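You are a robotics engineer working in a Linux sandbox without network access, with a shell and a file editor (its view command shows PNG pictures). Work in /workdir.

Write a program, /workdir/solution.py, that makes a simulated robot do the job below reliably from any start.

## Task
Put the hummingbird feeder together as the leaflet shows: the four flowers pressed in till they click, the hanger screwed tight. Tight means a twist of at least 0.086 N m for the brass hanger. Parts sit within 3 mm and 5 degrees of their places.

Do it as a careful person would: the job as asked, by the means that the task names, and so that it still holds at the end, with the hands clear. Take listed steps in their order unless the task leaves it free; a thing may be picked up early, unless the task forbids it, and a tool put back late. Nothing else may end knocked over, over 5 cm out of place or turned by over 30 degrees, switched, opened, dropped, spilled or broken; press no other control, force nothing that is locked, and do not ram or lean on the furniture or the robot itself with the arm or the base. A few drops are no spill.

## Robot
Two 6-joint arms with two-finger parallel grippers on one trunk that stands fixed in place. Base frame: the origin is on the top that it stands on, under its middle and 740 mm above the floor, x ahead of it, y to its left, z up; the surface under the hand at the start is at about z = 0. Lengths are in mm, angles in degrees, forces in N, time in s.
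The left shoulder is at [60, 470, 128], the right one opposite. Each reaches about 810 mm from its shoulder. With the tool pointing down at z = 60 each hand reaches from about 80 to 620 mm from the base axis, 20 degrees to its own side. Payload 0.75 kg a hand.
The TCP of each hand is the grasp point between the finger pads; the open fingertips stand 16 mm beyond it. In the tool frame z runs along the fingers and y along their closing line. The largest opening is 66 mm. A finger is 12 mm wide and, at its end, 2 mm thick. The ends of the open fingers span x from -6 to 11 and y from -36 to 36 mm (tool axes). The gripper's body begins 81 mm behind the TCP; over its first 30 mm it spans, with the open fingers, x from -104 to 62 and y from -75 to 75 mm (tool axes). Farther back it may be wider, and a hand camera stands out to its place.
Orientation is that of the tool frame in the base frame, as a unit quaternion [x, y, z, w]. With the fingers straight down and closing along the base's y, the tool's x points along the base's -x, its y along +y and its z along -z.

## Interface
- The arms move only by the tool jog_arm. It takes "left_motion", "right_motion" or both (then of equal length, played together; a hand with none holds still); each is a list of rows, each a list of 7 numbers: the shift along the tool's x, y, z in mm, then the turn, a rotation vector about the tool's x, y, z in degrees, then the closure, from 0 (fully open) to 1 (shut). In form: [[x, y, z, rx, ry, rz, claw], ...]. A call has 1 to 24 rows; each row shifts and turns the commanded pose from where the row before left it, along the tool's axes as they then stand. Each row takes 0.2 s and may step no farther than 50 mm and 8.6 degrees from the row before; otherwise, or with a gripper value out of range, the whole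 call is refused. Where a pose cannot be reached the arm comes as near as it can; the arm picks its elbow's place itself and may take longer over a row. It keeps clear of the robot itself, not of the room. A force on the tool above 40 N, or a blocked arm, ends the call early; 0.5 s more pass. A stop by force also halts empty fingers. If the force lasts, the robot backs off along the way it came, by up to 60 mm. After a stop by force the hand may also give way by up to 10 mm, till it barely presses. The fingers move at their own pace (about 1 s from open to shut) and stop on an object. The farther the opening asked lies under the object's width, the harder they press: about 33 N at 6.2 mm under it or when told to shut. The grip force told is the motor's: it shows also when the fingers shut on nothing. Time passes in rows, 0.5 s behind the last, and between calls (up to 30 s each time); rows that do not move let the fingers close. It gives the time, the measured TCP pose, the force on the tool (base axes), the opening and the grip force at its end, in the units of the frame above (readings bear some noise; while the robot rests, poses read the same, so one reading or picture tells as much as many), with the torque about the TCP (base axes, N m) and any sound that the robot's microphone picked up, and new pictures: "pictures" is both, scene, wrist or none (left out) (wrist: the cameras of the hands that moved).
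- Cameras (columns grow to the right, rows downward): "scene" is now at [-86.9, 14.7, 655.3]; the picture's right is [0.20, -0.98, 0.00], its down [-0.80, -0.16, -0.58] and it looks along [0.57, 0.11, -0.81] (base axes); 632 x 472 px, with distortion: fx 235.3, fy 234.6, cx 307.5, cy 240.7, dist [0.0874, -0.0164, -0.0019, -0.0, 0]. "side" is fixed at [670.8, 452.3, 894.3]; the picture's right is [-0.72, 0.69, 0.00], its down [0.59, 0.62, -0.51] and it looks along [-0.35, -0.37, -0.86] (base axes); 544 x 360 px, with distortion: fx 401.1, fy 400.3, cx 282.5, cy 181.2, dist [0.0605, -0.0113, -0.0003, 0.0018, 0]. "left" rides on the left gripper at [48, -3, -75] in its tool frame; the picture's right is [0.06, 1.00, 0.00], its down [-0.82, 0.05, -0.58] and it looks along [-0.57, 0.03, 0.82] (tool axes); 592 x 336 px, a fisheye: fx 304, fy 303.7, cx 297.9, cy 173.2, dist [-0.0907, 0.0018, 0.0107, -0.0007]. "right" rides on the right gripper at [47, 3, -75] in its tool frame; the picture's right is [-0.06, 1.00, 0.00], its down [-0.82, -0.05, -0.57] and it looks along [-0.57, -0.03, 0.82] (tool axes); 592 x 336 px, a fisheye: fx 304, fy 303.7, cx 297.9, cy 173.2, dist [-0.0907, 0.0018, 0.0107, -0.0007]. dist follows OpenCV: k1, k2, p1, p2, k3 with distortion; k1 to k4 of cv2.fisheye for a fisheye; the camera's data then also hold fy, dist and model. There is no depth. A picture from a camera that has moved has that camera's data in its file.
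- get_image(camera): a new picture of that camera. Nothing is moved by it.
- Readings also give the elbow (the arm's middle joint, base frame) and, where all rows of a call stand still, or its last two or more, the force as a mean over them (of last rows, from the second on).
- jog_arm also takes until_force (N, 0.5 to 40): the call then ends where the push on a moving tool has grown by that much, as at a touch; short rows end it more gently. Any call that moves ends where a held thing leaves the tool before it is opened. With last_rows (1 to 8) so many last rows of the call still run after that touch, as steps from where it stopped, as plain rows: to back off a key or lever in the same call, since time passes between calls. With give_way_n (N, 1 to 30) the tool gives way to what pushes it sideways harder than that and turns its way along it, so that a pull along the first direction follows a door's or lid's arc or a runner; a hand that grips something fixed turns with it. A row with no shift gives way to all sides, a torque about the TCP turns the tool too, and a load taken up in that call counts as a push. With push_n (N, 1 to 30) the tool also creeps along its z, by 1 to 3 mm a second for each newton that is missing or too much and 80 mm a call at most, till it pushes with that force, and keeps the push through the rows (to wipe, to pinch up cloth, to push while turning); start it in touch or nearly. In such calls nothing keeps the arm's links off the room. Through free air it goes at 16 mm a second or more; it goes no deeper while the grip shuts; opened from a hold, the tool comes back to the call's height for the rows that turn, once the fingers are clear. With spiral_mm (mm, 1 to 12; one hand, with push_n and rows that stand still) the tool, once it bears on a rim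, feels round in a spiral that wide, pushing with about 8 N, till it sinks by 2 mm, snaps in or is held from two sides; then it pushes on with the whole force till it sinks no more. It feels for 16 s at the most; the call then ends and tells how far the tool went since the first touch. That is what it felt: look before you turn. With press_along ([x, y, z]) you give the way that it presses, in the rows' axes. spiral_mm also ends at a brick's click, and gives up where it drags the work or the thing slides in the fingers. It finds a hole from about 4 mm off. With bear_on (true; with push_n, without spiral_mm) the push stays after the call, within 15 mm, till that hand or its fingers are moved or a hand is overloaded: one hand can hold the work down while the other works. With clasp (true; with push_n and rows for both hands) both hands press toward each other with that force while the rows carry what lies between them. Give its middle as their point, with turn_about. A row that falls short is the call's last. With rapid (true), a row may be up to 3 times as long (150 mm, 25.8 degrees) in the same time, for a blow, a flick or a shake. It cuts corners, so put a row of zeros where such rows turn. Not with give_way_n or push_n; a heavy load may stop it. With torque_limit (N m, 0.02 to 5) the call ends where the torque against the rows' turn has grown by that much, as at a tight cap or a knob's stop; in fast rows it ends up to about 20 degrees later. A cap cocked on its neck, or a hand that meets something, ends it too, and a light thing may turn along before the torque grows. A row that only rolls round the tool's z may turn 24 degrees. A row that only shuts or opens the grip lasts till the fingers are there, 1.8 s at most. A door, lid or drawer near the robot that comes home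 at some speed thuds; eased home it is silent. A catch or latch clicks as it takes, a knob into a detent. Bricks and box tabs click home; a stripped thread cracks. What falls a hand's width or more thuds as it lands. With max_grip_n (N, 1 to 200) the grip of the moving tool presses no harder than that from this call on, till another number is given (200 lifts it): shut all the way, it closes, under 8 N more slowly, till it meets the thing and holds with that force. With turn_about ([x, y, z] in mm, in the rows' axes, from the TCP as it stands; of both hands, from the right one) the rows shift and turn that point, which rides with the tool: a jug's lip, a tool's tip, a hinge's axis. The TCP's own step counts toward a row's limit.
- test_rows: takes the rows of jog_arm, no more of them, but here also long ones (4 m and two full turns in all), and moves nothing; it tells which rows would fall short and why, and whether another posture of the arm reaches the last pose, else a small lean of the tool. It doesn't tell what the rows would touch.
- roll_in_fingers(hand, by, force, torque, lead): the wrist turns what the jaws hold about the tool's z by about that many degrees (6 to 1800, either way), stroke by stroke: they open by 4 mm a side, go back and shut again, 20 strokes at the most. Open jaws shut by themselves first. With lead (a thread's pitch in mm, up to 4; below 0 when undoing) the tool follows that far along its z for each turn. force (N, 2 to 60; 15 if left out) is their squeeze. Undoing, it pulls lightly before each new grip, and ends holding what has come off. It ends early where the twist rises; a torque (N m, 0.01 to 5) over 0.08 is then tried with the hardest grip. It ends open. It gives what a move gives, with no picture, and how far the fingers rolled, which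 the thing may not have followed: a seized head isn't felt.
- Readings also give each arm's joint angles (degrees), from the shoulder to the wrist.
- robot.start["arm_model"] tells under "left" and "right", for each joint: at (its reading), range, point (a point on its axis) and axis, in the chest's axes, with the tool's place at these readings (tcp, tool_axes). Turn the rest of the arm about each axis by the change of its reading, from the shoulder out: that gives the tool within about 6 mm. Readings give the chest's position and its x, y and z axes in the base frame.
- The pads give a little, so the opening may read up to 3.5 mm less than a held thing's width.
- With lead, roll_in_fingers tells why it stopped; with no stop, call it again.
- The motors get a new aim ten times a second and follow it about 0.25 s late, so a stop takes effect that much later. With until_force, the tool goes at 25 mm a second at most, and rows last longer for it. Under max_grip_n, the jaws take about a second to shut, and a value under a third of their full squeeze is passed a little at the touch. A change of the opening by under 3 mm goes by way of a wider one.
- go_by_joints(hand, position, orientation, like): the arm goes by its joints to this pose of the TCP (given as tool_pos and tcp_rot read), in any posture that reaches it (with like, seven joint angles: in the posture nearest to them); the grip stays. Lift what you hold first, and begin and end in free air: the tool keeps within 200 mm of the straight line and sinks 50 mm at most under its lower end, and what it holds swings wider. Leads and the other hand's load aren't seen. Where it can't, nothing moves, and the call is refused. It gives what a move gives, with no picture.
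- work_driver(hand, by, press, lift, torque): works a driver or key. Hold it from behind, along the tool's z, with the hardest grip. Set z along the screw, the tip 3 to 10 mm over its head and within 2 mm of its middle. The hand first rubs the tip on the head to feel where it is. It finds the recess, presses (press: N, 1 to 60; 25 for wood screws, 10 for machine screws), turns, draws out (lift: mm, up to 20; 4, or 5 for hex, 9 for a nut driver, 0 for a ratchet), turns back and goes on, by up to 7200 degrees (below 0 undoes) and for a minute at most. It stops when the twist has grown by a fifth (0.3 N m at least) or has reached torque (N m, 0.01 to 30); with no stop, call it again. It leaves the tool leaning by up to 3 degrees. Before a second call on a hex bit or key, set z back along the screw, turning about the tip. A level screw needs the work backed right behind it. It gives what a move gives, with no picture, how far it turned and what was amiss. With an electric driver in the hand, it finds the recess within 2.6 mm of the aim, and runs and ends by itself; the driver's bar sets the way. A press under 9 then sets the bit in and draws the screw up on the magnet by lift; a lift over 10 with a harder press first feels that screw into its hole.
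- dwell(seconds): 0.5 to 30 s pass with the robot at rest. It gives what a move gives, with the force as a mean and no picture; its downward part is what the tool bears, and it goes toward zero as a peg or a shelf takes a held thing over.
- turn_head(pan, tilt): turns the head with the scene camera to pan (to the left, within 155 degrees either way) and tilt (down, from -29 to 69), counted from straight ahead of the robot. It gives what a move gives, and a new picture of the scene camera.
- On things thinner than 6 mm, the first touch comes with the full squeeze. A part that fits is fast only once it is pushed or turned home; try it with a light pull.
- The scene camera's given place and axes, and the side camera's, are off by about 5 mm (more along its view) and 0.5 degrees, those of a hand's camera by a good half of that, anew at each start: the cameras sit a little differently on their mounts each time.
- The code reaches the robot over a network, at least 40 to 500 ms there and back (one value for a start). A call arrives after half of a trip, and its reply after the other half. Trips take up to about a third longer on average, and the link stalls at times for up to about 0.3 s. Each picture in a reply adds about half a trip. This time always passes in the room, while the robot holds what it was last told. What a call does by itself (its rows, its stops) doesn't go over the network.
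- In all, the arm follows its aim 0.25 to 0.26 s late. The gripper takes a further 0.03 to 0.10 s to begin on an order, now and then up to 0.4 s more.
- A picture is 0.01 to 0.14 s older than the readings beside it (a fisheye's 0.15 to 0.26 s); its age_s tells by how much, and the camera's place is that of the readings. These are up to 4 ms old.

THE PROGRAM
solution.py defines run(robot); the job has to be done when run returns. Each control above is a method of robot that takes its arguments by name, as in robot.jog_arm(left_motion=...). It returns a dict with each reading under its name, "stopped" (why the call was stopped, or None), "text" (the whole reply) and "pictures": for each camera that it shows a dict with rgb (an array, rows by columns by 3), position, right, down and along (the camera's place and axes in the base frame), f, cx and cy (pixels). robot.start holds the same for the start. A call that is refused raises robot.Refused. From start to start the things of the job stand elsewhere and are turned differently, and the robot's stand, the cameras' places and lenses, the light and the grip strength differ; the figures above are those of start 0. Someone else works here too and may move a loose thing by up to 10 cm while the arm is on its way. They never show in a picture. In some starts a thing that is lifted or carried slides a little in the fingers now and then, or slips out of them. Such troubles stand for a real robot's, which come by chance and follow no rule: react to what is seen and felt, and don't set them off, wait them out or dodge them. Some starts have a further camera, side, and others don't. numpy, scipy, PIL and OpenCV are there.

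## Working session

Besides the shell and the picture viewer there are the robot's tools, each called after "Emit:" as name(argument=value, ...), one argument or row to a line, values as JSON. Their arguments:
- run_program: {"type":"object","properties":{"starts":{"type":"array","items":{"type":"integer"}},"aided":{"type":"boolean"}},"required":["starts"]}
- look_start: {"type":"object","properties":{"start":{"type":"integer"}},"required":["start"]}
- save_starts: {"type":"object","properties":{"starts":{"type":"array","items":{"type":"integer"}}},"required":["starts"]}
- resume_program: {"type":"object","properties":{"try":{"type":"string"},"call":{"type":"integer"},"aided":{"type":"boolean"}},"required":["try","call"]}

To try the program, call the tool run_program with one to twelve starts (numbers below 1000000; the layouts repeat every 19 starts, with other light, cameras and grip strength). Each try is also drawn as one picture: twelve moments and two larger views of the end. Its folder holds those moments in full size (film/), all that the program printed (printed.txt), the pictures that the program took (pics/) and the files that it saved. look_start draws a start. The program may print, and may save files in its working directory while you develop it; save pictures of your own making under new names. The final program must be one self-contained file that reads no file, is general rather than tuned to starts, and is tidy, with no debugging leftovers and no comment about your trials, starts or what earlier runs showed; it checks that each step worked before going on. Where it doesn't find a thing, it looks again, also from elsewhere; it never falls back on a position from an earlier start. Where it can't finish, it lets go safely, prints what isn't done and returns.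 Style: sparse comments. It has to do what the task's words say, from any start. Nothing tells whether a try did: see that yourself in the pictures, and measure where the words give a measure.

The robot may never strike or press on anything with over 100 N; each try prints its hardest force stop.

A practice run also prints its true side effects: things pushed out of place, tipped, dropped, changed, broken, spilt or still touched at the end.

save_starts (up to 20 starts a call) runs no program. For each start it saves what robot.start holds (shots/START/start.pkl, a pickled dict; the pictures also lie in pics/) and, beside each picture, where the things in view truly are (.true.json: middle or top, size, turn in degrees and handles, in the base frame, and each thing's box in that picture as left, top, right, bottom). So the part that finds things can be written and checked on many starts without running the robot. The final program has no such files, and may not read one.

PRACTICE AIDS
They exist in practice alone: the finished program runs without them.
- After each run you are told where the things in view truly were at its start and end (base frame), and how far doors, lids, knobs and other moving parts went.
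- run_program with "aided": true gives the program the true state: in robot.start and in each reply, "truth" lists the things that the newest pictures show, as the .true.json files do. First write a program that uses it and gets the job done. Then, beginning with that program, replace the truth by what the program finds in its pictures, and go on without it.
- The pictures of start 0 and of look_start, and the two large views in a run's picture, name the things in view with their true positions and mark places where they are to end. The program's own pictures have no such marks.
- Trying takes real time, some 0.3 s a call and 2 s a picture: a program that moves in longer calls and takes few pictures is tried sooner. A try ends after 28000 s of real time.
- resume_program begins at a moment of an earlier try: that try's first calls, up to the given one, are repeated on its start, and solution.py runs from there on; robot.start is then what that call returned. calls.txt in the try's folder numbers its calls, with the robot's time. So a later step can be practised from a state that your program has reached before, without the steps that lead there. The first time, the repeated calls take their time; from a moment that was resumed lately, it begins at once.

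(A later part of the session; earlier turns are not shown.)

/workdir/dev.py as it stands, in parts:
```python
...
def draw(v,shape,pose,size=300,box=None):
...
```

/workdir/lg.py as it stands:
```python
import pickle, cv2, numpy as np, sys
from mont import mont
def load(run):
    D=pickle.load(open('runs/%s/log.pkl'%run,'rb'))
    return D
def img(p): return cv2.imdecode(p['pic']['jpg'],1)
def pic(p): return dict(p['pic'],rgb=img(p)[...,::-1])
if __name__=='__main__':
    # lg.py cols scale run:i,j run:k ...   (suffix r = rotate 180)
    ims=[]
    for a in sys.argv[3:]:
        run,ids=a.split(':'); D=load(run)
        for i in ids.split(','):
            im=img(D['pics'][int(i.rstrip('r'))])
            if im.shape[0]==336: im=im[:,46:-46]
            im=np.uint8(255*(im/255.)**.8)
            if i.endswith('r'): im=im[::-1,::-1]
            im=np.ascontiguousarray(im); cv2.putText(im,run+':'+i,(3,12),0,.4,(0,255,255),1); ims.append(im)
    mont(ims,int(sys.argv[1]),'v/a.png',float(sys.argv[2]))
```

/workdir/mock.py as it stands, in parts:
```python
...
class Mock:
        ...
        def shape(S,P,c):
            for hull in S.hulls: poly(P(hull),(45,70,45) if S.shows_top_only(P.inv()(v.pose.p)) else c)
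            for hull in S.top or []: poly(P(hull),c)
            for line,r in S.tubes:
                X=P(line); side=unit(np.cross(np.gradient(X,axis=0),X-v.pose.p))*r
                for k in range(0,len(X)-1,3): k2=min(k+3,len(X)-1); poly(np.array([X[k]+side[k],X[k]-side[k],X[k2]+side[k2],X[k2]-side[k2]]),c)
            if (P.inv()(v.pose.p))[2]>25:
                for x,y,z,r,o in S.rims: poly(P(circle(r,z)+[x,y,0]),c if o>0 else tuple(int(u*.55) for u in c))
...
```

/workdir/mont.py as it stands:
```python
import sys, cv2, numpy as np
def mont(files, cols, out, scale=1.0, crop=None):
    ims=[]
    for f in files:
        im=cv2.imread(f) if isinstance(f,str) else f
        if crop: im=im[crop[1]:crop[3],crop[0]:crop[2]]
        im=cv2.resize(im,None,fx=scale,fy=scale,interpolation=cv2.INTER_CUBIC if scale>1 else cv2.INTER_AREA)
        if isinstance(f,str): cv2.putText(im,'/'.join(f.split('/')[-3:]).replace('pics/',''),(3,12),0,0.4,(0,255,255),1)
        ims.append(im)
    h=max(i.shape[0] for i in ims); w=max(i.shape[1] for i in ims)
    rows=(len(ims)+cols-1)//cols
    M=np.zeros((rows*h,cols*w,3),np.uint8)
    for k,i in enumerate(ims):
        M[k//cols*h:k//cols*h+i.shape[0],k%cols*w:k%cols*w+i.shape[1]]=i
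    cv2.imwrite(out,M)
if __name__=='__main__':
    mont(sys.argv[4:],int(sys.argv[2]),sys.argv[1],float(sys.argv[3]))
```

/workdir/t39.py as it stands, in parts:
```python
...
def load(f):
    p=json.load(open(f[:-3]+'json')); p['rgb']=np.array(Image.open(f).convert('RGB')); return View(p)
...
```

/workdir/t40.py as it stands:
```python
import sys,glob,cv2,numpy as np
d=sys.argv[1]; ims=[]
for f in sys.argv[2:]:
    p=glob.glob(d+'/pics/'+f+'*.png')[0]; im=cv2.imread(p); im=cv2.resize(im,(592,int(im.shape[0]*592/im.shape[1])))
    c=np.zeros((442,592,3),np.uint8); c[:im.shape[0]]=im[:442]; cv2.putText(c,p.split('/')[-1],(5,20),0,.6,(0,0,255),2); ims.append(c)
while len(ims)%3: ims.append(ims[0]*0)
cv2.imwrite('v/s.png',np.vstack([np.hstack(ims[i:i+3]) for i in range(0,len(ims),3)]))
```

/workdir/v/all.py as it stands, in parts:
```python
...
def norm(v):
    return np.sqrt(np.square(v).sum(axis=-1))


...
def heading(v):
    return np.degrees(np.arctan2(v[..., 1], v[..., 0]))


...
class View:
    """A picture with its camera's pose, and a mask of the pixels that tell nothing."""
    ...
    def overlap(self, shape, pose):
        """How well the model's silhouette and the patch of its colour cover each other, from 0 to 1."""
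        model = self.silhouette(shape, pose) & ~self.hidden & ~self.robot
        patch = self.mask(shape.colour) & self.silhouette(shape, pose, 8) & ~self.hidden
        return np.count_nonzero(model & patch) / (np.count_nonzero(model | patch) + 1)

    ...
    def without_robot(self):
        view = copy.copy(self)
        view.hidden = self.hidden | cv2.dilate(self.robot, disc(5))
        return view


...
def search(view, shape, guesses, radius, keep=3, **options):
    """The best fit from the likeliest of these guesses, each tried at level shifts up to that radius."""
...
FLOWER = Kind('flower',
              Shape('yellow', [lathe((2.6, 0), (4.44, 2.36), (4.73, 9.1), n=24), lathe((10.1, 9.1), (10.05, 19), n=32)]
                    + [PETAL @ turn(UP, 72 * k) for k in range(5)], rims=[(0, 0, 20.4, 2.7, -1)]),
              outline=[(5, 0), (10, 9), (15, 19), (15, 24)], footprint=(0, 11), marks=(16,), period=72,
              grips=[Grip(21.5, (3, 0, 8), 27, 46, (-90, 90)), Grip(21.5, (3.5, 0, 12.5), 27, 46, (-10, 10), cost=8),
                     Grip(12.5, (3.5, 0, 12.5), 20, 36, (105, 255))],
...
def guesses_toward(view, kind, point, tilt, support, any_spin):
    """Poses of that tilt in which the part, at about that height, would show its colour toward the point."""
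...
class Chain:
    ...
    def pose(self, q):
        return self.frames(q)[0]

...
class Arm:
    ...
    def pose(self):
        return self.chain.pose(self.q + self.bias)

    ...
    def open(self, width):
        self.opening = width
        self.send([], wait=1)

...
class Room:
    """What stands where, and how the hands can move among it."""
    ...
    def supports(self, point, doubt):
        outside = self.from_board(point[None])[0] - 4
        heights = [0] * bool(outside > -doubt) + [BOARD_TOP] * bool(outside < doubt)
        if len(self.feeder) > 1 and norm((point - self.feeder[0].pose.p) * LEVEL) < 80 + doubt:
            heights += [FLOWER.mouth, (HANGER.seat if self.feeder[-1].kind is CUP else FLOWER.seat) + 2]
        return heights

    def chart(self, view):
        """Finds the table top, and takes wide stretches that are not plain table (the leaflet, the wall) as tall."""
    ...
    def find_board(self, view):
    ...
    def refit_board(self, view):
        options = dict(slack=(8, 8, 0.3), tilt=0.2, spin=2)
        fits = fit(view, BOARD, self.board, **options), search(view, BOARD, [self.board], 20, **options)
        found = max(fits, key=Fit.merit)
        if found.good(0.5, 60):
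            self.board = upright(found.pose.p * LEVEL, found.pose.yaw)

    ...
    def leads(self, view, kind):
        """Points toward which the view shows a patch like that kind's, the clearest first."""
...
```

View /workdir/v/s.png

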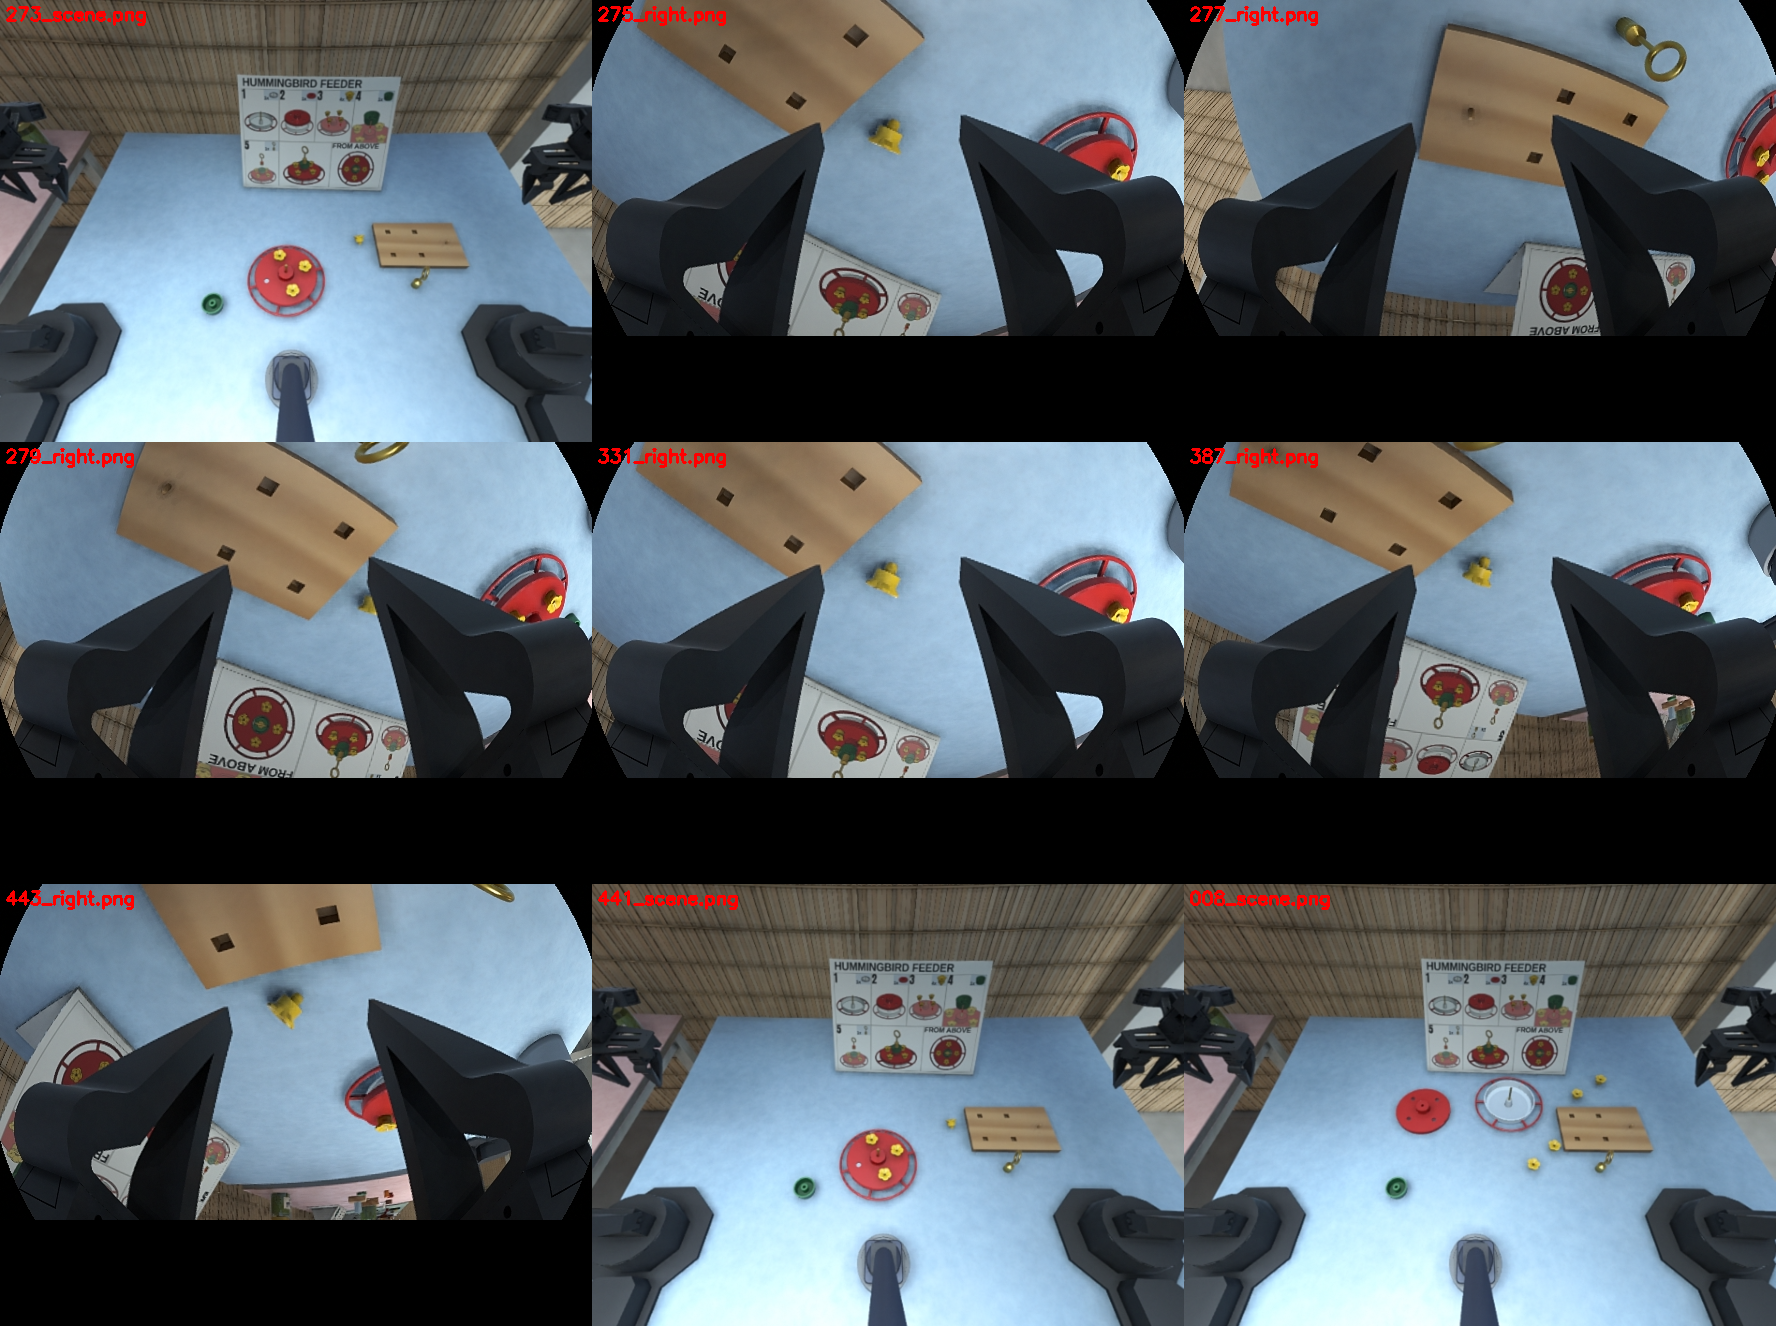

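```bash
cd /workdir; cat dev.py; sed -n 1,400p runs/018_start3008/calls.txt | cut -c1-150 | sed -n 250,282p
```

```text
import glob,pickle,json,sys,time
exec(compile(''.join(open(f).read() for f in sorted(glob.glob('/workdir/src/[a-z]_*.py'))),'/workdir/v/all.py','exec'))
open('/workdir/v/all.py','w').write(''.join(open(f).read() for f in sorted(glob.glob('/workdir/src/[a-z]_*.py'))))
np.set_printoptions(precision=2,suppress=True,linewidth=200)
from lg import load,img,pic
from mont import mont
KINDS={k.name.split()[-1]:k for k in (BASIN,)+STEPS}
KINDS['feeder']=copy.copy(COVER); KINDS['feeder'].shape=COVER_ON_BASIN
def ev(a,b): return a.error_to(b)*[1,1,1,57.3,57.3,57.3]
def draw(v,shape,pose,size=300,box=None):
    X,D,off=(np.concatenate(x) for x in zip(*[match_edges(v,q,pose,2) for q in (shape,shape.inset) if q]))
    uv=v.project(pose(shape.points)); lo=np.maximum(uv.min(0)-8,0); hi=np.minimum(uv.max(0)+8,v.rgb.shape[1::-1]); c=(lo+hi)/2; w=max(20,(hi-lo).max())
    if box: c,w=np.array(box[:2]),box[2]
    s=size/w; M=np.array([[s,0,size/2-s*c[0]],[0,s,size/2-s*c[1]]])
    im=cv2.warpAffine(np.uint8(255*(np.clip(v.rgb[...,::-1],0,255)/255)**.8),M,(size,size),flags=cv2.INTER_CUBIC)
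    for p,o in zip(v.project(pose(X)),off):
        cv2.circle(im,tuple(np.int32((M@np.r_[p,1])*16)),14,(0,255,0) if abs(o)<1 else (255,0,255),-1,cv2.LINE_AA,4)
    return im
def read_pose(r,h): return Pose(r[h+'_tool_pos'],Rotation.from_quat(r[h+'_tcp_rot']).as_matrix())
def logged_view(L,n):
    """view with the pose from the readings, the hand's pose, fingers masked"""
    e=L['pics'][n]; h=e['h']; ch=L.setdefault('ch'+h,None) or Chain(L['start']['arm_model'][h],np.array(L['start']['chest position'])); L['ch'+h]=ch
    v=View(pic(e)); hand=ch.pose(ch.joints(read_pose(e['r'],h))+e['bias'][h]); v.pose=hand*Pose(**e['mount'][h])
    return v.without([(fingers(e['r'][h+'_grip_width']),hand)]),hand
def truth_of(e,name,near=None):
    t=[t for t in e['truth'] or [] if t['name'].endswith(name)]
    return min(t,key=lambda t:0 if near is None else norm(np.array(t['centre'])-near)) if t else None
250 364.2 s get_image
251 366.1 s jog_arm
252 366.3 s get_image
253 370.5 s jog_arm
254 370.6 s get_image
255 373.2 s jog_arm
256 373.4 s get_image
257 375.5 s jog_arm
258 375.7 s get_image
259 378.9 s jog_arm
260 379.0 s get_image
261 382.0 s jog_arm
262 382.1 s get_image
263 385.1 s jog_arm
264 385.2 s get_image
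265 387.8 s jog_arm
266 387.9 s get_image
267 391.5 s jog_arm
268 391.6 s get_image
269 393.8 s jog_arm
270 393.9 s get_image
271 396.1 s jog_arm
272 396.2 s get_image
273 399.4 s jog_arm
274 399.5 s get_image
275 402.7 s jog_arm
276 402.9 s get_image
277 405.0 s jog_arm
278 405.1 s get_image
279 407.7 s jog_arm
280 407.9 s get_image
281 411.0 s jog_arm
282 411.2 s get_image
```

```bash
cd /workdir; cat > t41.py <<'E'
from dev import *
from PIL import Image
def loadv(f):
    p=json.load(open(f[:-3]+'json')); p['rgb']=np.array(Image.open(f).convert('RGB')); return View(p)
d='runs/018_start3008/pics/'; ims=[]
room=Room([])
sv=loadv(d+'273_scene.png').without_robot(); room.chart(sv); room.find_board(sv); print(room.board.p,room.board.yaw)
print(room.leads(sv,FLOWER))
for f in ('275','331','387','443'):
    v=loadv(glob.glob(d+f+'*.png')[0]); b0=room.board; room.refit_board(v); print(f,'board',room.board.p,room.board.yaw, 'cam',v.pose.p)
    for spot in room.leads(v,FLOWER)[:1]:
        print('  spot',spot)
        for tilt in FLOWER.tilts:
          for support in (0,16):
            g=guesses_toward(v,FLOWER,spot,tilt,support,False)
            r=search(v,FLOWER.shape,g,12,keep=10 if tilt%180 else 3,yaw=12,tilt=2,slack=(15,15,2))
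            print('    ',tilt,support,'%.2f/%d ov %.2f'%(r.share,r.count,v.overlap(FLOWER.shape,r.pose)),r.pose.p,r.pose.tilt.round(1),heading(r.pose.axis).round(), room.supports(r.pose(FLOWER.shape.middle),3))
            if tilt==74 and support==0: ims.append(draw(v,FLOWER.shape,r.pose))
        g=[p for tilt in range(40,130,10) for p in guesses_toward(v,FLOWER,spot,tilt,0,True)]
        r=search(v,FLOWER.shape,g,12,keep=30,yaw=12,tilt=12,slack=(15,15,15))
        print('     free %.2f/%d ov %.2f'%(r.share,r.count,v.overlap(FLOWER.shape,r.pose)),r.pose.p,r.pose.tilt.round(1),heading(r.pose.axis).round()); ims.append(draw(v,FLOWER.shape,r.pose))
    room.board=b0
cv2.imwrite('v/s.png',np.vstack([np.hstack(ims[0::2]),np.hstack(ims[1::2])]))
E
python t41.py
```

```text
[ 303.  -325.5    0. ] 90.0
[array([180.,  -9.,  16.]), array([240., -39.,  16.]), array([273.,  24.,  16.]), array([ 321., -183.,   16.]), array([ 198., -297.,   16.]), array([ 231., -330.,   16.])]
275 board [ 303.  -325.5    0. ] 90.0 cam [ 227.6 -288.8  209.8]
  spot [180.  27.  16.]
     0 0 0.66/23 ov 0.73 [180.31  20.6    0.65] 1.1 -122.0 [0]
     0 16 0.65/24 ov 0.64 [183.78  -3.94  15.22] 1.0 78.0 [0]
     74 0 0.56/15 ov 0.71 [177.6    9.08   7.55] 74.1 91.0 [0]
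     74 16 0.54/14 ov 0.55 [165.58  16.18  23.36] 73.4 15.0 [0]
     180 0 0.48/11 ov 0.52 [172.26  56.45  25.01] 179.4 171.0 [0]
     180 16 0.62/13 ov 0.54 [177.38  30.73  40.92] 179.5 166.0 [0]
     free 0.57/17 ov 0.68 [185.98   8.32  25.04] 120.0 117.0
331 board [ 303.  -325.5    0. ] 90.0 cam [ 225.9 -287.6  209.1]
  spot [177.  30.  16.]
     0 0 0.66/23 ov 0.69 [179.74  21.2    0.31] 1.1 -116.0 [0]
     0 16 0.57/21 ov 0.62 [183.7   -3.85  15.01] 0.9 141.0 [0]
     74 0 0.60/15 ov 0.60 [160.79  39.4    7.83] 73.0 17.0 [0]
     74 16 0.52/14 ov 0.56 [164.47  15.52  23.27] 71.6 11.0 [0]
     180 0 0.41/11 ov 0.56 [175.38  32.72  24.53] 179.7 165.0 [0]
     180 16 0.43/13 ov 0.56 [177.97   7.84  41.  ] 179.7 63.0 [0]
     free 0.55/16 ov 0.74 [184.95  13.64   6.76] 51.1 121.0
387 board [ 324.39 -336.98    0.  ] 89.52485577774857 cam [ 179.4 -340.4  189.5]
  spot [183.  45.  16.]
     0 0 0.40/10 ov 0.53 [180.86  57.6    0.33] 0.1 71.0 [0]
     0 16 0.39/11 ov 0.51 [180.15  22.16  15.81] 0.2 -133.0 [0]
     74 0 0.70/14 ov 0.62 [167.29  64.79   6.96] 71.3 6.0 [0]
     74 16 0.58/11 ov 0.55 [166.83  28.98  23.34] 71.9 11.0 [0]
     180 0 0.72/13 ov 0.56 [180.15  80.17  25.21] 179.4 -170.0 [0]
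     180 16 0.67/10 ov 0.57 [182.31  45.77  41.02] 179.4 174.0 [0]
     free 0.52/17 ov 0.60 [170.65  52.2   -1.97] 38.6 31.0
443 board [ 318.8  -336.85   -0.  ] 89.06155992116938 cam [ 283.2 -349.3  183.4]
  spot [ 333. -195.   16.]
     0 0 0.23/13 ov 0.59 [ 330.14 -193.44   -0.47] 1.0 -135.0 [0]
     0 16 0.20/11 ov 0.47 [ 331.26 -205.8    15.82] 0.6 173.0 [0]
     74 0 0.95/42 ov 0.90 [ 321.72 -193.46    1.71] 63.3 21.0 [0]
     74 16 0.39/24 ov 0.70 [ 342.46 -215.82   23.74] 75.8 149.0 [0]
     180 0 0.40/16 ov 0.70 [ 335.49 -183.91   24.7 ] 179.3 -44.0 [0]
     180 16 0.34/16 ov 0.52 [ 329.64 -207.62   40.85] 178.5 -3.0 [0]
     free 0.95/41 ov 0.93 [ 323.56 -189.58   -2.36] 53.9 15.0
```

View /workdir/v/s.png

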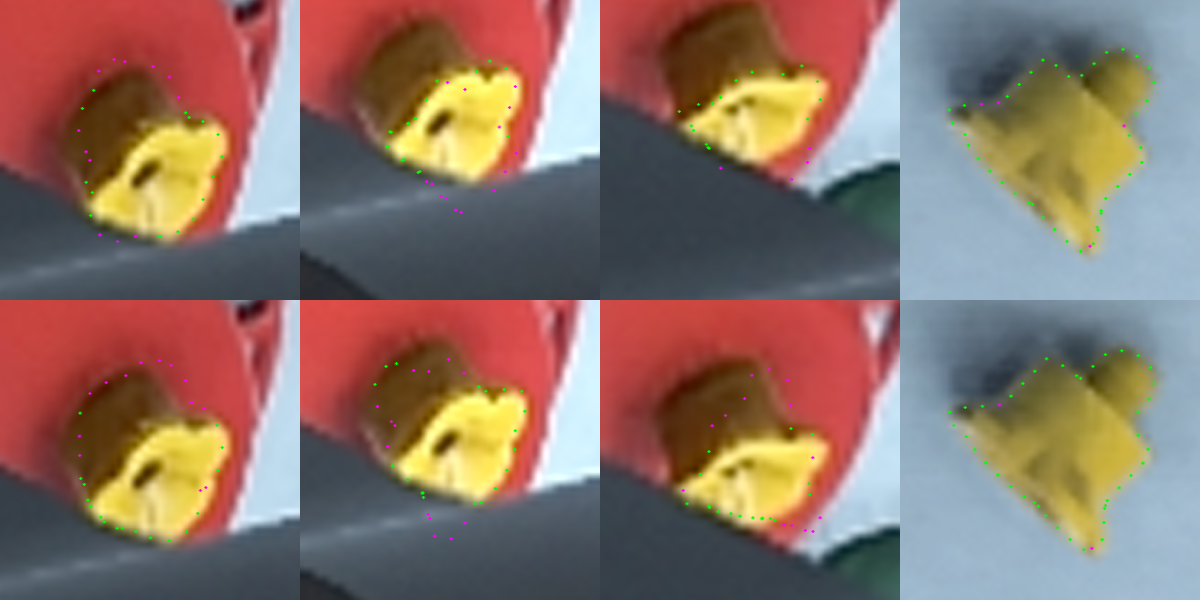

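```bash
cd /workdir; sed -i 's/for spot in room.leads(v,FLOWER)\[:1\]:/for spot in [s for s in room.leads(v,FLOWER) if norm(s-[321,-183,16])<50][:1]:/' t41.py; python t41.py
```

```text
[ 303.  -325.5    0. ] 90.0
[array([180.,  -9.,  16.]), array([240., -39.,  16.]), array([273.,  24.,  16.]), array([ 321., -183.,   16.]), array([ 198., -297.,   16.]), array([ 231., -330.,   16.])]
275 board [ 303.  -325.5    0. ] 90.0 cam [ 227.6 -288.8  209.8]
  spot [ 339. -192.   16.]
     0 0 0.32/16 ov 0.54 [ 341.63 -188.31    0.  ] 0.9 148.0 [0]
     0 16 0.22/12 ov 0.51 [ 332.09 -195.75   15.26] 0.3 -49.0 [0]
     74 0 0.59/26 ov 0.79 [ 328.16 -193.23    7.13] 74.2 20.0 [0]
     74 16 0.56/24 ov 0.67 [ 320.79 -200.61   22.83] 73.1 20.0 [0]
     180 0 0.31/12 ov 0.59 [ 340.49 -184.11   24.29] 179.8 -12.0 [0]
     180 16 0.23/10 ov 0.57 [ 337.66 -196.77   41.14] 179.6 12.0 [0]
     free 0.98/53 ov 0.94 [ 330.17 -190.92    1.78] 53.7 14.0
331 board [ 303.  -325.5    0. ] 90.0 cam [ 225.9 -287.6  209.1]
  spot [ 339. -192.   16.]
     0 0 0.35/17 ov 0.56 [ 340.89 -188.72   -0.41] 1.1 86.0 [0]
     0 16 0.21/11 ov 0.38 [ 337.06 -198.1    15.78] 0.5 -13.0 [0]
     74 0 0.64/27 ov 0.76 [ 328.3  -193.18    7.68] 73.5 20.0 [0]
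     74 16 0.52/24 ov 0.68 [ 320.32 -200.27   22.6 ] 72.5 19.0 [0]
     180 0 0.28/11 ov 0.61 [ 342.41 -188.19   23.85] 179.0 33.0 [0]
     180 16 0.25/11 ov 0.60 [ 336.48 -194.93   40.67] 179.4 -40.0 [0]
     free 1.00/51 ov 0.95 [ 330.4  -190.61    1.1 ] 53.2 13.0
387 board [ 324.39 -336.98    0.  ] 89.52485577774857 cam [ 179.4 -340.4  189.5]
  spot [ 339. -192.   16.]
     0 0 0.40/19 ov 0.69 [ 332.88 -193.81   -0.05] 0.6 -20.0 [0]
     0 16 0.27/13 ov 0.38 [ 332.43 -200.32   16.11] 0.3 -139.0 [0]
     74 0 0.51/20 ov 0.75 [ 324.56 -194.82    6.2 ] 73.8 20.0 [0]
     74 16 0.38/15 ov 0.64 [ 313.45 -206.43   22.87] 73.2 20.0 [0]
     180 0 0.31/11 ov 0.63 [ 342.3  -186.88   24.45] 179.0 136.0 [0]
     180 16 0.27/10 ov 0.60 [ 331.6  -199.82   40.78] 179.7 12.0 [0]
     free 1.00/36 ov 0.91 [ 330.54 -189.24   -0.78] 51.2 12.0
443 board [ 318.8  -336.85   -0.  ] 89.06155992116938 cam [ 283.2 -349.3  183.4]
  spot [ 333. -195.   16.]
     0 0 0.23/13 ov 0.59 [ 330.14 -193.44   -0.47] 1.0 -135.0 [0]
     0 16 0.20/11 ov 0.47 [ 331.26 -205.8    15.82] 0.6 173.0 [0]
     74 0 0.95/42 ov 0.90 [ 321.72 -193.46    1.71] 63.3 21.0 [0]
     74 16 0.39/24 ov 0.70 [ 342.46 -215.82   23.74] 75.8 149.0 [0]
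     180 0 0.40/16 ov 0.70 [ 335.49 -183.91   24.7 ] 179.3 -44.0 [0]
     180 16 0.34/16 ov 0.52 [ 329.64 -207.62   40.85] 178.5 -3.0 [0]
     free 0.95/41 ov 0.93 [ 323.56 -189.58   -2.36] 53.9 15.0
```

View /workdir/v/s.png

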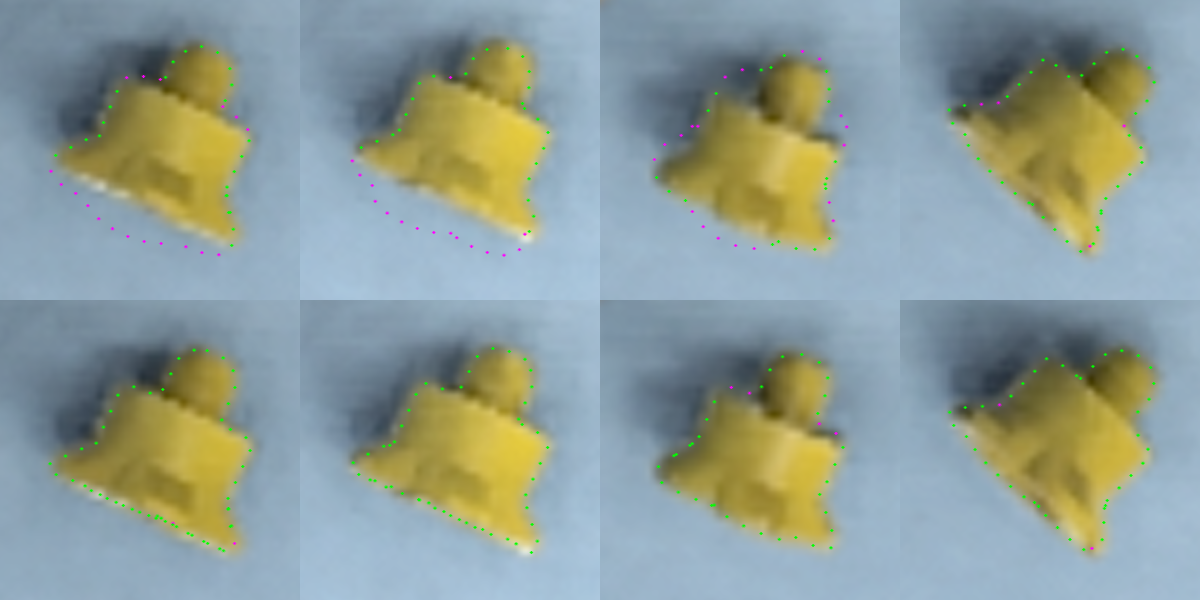

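```bash
cd /workdir; cat runs/018_start3003/printed.txt; ls runs/018_start3003/pics/*.png | xargs -n1 basename | tr '\n' ' ' | sed 's/.png//g'; for d in runs/018_*; do echo $d $(grep -c Setback $d/printed.txt) $(tail -1 $d/calls.txt); done
```

```text
Fitted the cover, 0.7 mm from its place.
Setback: the flower is not where it was
Fitted the flower, 1.5 mm from its place.
Fitted the flower, 1.8 mm from its place.
Fitted the flower, 1.4 mm from its place.
Setback: the flower is not where it was
Setback: the flower is not where it was
Fitted the flower, 1.5 mm from its place.
Fitted the ant guard cup, 0.5 mm from its place.
Fitted the hanger, 0.8 mm from its place.
The feeder is put together.
000_left 000_right 000_scene 000_side 006_left 007_right 008_scene 010_left 014_left 015_right 019_left 020_right 024_left 025_right 029_scene 031_left 034_left 036_right 039_right 041_right 045_left 048_left 050_left 054_left 056_left 065_scene 067_left 070_left 072_left 074_left 078_left 082_left 083_right 086_left 087_right 089_left 090_right 098_left 099_right 103_scene 105_right 110_scene 112_right 114_right 117_right 119_right 123_right 125_right 127_right 131_right 135_right 136_left 138_right 139_left 144_right 146_left 152_right 153_left 157_scene 159_right 161_right 163_right 166_right 168_right 170_right 173_right 177_right 178_left 180_right 181_left 187_right 188_left 193_right 194_left 198_scene 200_right 202_right 204_right 206_right 209_right 211_right 214_right 217_right 218_left 221_right 222_left 227_right 228_left 234_right 235_left 238_scene 240_right 242_right 244_right 246_right 248_right 251_right 253_right 257_scene 259_right 261_right 265_scene 267_right 271_left 273_left 276_left 282_left 285_left 286_right 288_left 289_right 292_left 293_right 296_left 297_right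 302_left 303_right 306_scene 308_left 310_left 312_left 315_left 318_left 319_right 321_left 322_right 328_left 329_right 335_left 336_right 339_scene 341_right 343_right 345_right 349_right 352_right 353_left 355_right 356_left 361_right 362_left 364_right 365_left 370_right 371_left 383_right 395_right 408_right 421_right 433_right 447_right 459_right 473_right 483_right 487_right 488_left runs/018_start3002 0 406 597.2 s jog_arm
runs/018_start3003 3 446 783.8 s jog_arm
runs/018_start3004 0 424 657.3 s jog_arm
runs/018_start3005 0 416 623.0 s jog_arm
runs/018_start3006 0 434 632.2 s jog_arm
runs/018_start3007 0 449 764.0 s jog_arm
runs/018_start3008 4 629 954.7 s jog_arm
runs/018_start3009 0 387 652.9 s jog_arm
runs/018_start3010 1 435 681.3 s jog_arm
runs/018_start3011 14 415 786.9 s jog_arm
runs/018_start3012 0 474 783.9 s jog_arm
runs/018_start3013 0 430 702.0 s jog_arm
```

```bash
cd /workdir; python t40.py runs/018_start3003 103_scene 105 110_scene 238_scene 253 257_scene 259 261 267; cat runs/018_start3010/printed.txt
```

```text
Setback: the cover is not where it was
Fitted the cover, 1.1 mm from its place.
Fitted the flower, 1.0 mm from its place.
Fitted the flower, 1.0 mm from its place.
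Fitted the flower, 1.9 mm from its place.
Fitted the flower, 0.2 mm from its place.
Fitted the ant guard cup, 1.0 mm from its place.
Fitted the hanger, 1.0 mm from its place.
The feeder is put together.
```

View /workdir/v/s.png

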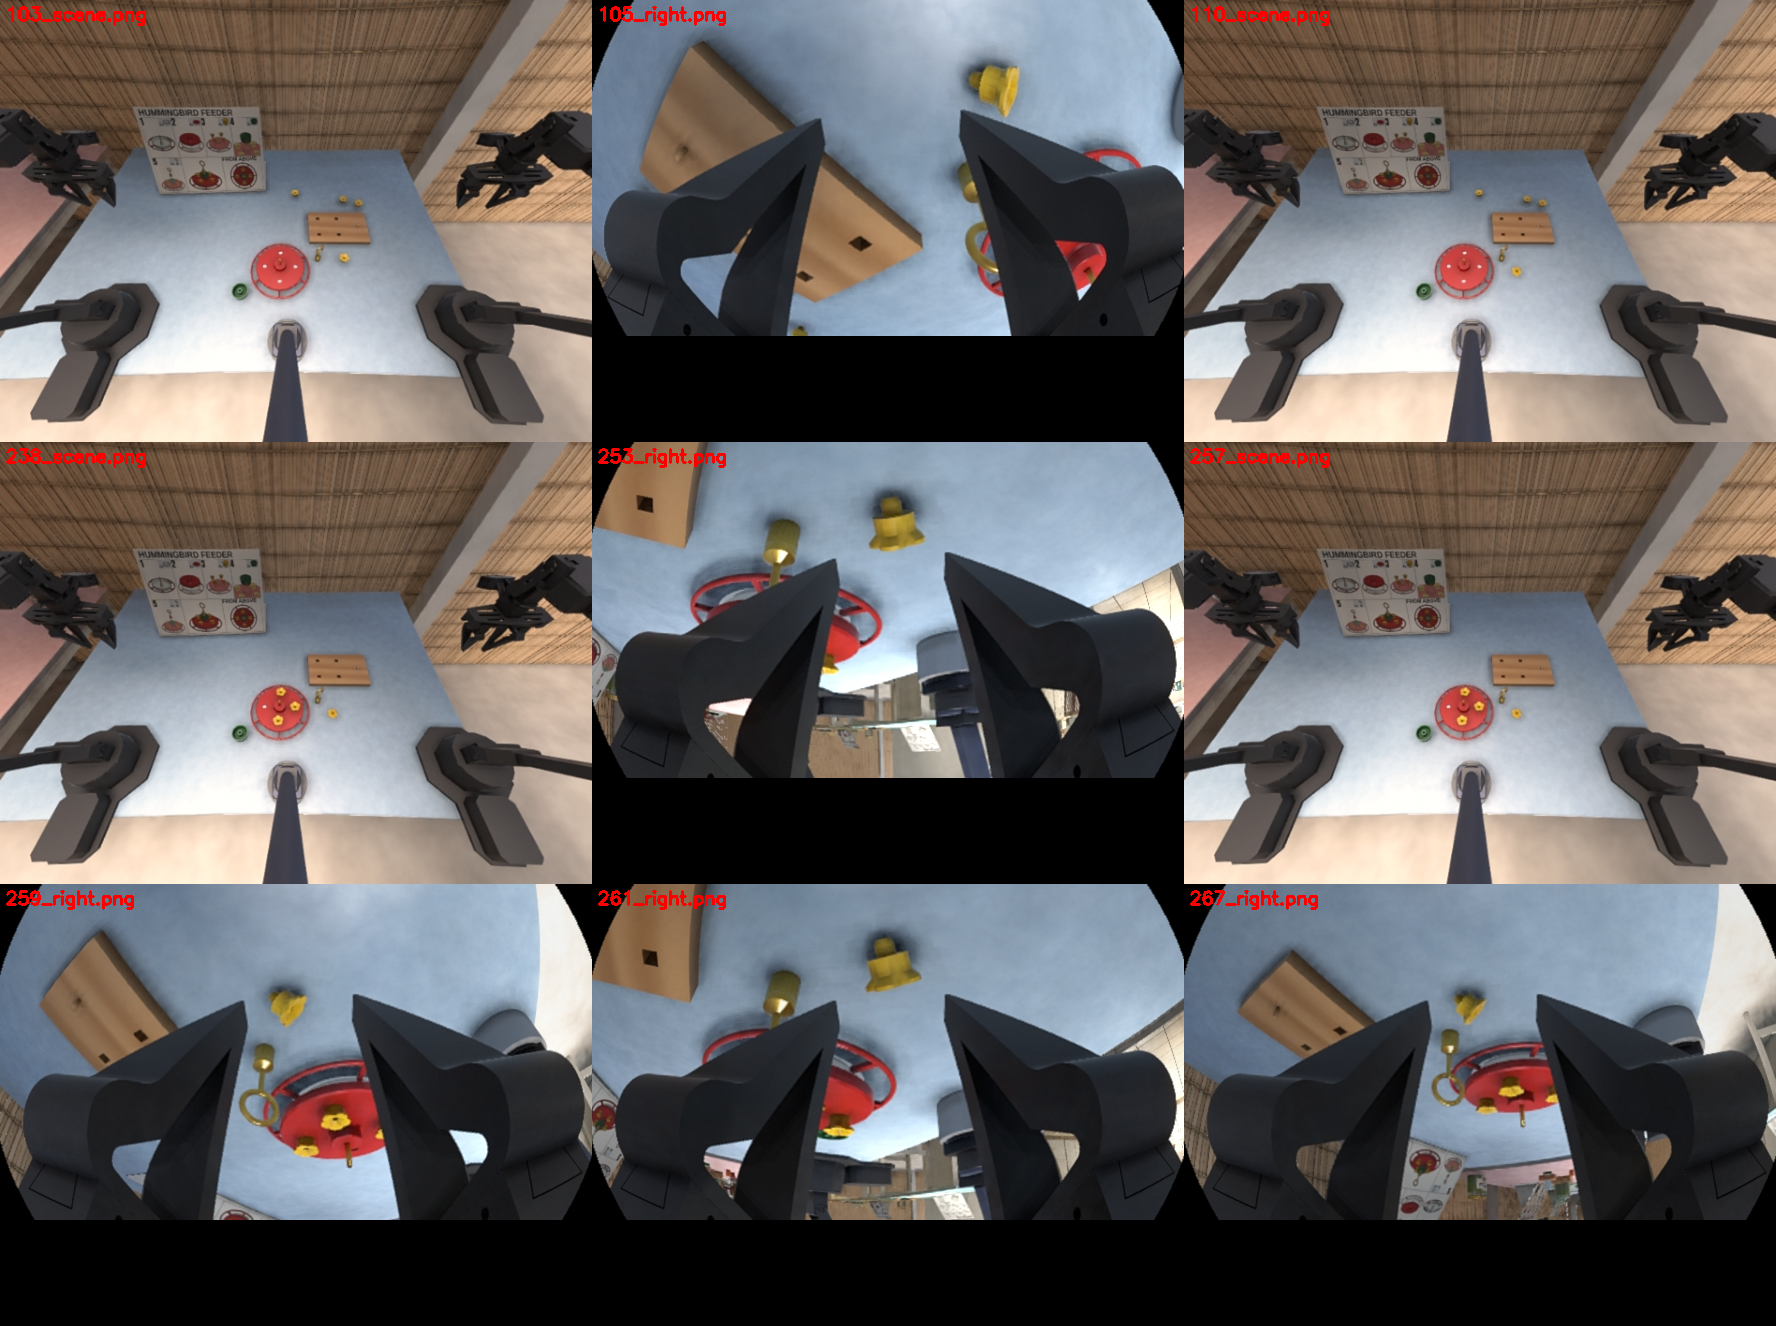

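```bash
cd /workdir; cat > t42.py <<'E'
from dev import *
from PIL import Image
def loadv(f):
    p=json.load(open(f[:-3]+'json')); p['rgb']=np.array(Image.open(f).convert('RGB')); return View(p)
d='runs/018_start3003/pics/'
room=Room([])
sv=loadv(d+'257_scene.png').without_robot(); room.chart(sv); room.find_board(sv)
print(room.leads(sv,FLOWER))
for f in ('105','253','259','261','267'):
    v=loadv(glob.glob(d+f+'*.png')[0]); print(f)
    for spot in sorted(room.leads(v,FLOWER),key=lambda s:norm(s-[190,-150,16]))[:1]:
        print('  spot',spot)
        for tilt in (52,74):
            g=guesses_toward(v,FLOWER,spot,tilt,0,False)
            r=search(v,FLOWER.shape,g,12,keep=10 if tilt%180 else 3,yaw=12,tilt=2,slack=(15,15,2))
            print('    ',tilt,'%.2f/%d ov %.2f'%(r.share,r.count,v.overlap(FLOWER.shape,r.pose)),r.pose.p,r.pose.tilt.round(1),heading(r.pose.axis).round())
        g=[p for tilt in range(40,130,10) for p in guesses_toward(v,FLOWER,spot,tilt,0,True)]
        r=search(v,FLOWER.shape,g,12,keep=30,yaw=12,tilt=12,slack=(15,15,15))
        print('     free %.2f/%d ov %.2f'%(r.share,r.count,v.overlap(FLOWER.shape,r.pose)),r.pose.p,r.pose.tilt.round(1),heading(r.pose.axis).round())
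E
python t42.py
```

```text
[array([ 186., -138.,   16.]), array([210., -21.,  16.]), array([264.,  24.,  16.]), array([165.,  30.,  16.]), array([234., -96.,  16.])]
105
  spot [ 201. -156.   16.]
     52 0.98/62 ov 0.96 [ 209.7  -163.63    1.61] 52.6 135.0
     74 0.78/49 ov 0.92 [ 210.68 -166.34    6.78] 74.3 131.0
     free 0.98/62 ov 0.96 [ 209.72 -163.58    1.54] 52.8 135.0
253
  spot [ 195. -144.   16.]
     52 0.85/57 ov 0.93 [ 208.4  -157.11    3.82] 51.5 139.0
     74 0.45/29 ov 0.82 [ 210.55 -159.77    8.35] 72.8 137.0
     free 0.84/59 ov 0.92 [ 208.94 -157.7     4.5 ] 50.4 139.0
259
  spot [ 198. -159.   16.]
     52 0.81/42 ov 0.93 [ 209.86 -166.43    0.29] 55.2 135.0
     74 0.57/27 ov 0.80 [ 184.41 -156.35    7.57] 74.3 0.0
     free 1.00/40 ov 0.93 [ 209.94 -167.46    0.69] 90.4 114.0
261
  spot [ 198. -150.   16.]
     52 0.99/70 ov 0.95 [ 208.27 -157.94    1.9 ] 51.3 139.0
     74 0.51/33 ov 0.81 [ 209.51 -160.33    5.32] 73.3 133.0
     free 0.99/69 ov 0.95 [ 208.62 -158.53    3.04] 48.8 139.0
267
  spot [ 195. -171.   16.]
     52 0.90/36 ov 0.87 [ 207.34 -172.62    1.33] 57.8 135.0
     74 0.83/35 ov 0.84 [ 206.27 -176.53    4.44] 70.3 123.0
     free 0.95/39 ov 0.92 [ 210.06 -167.98   -4.41] 70.6 121.0
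```

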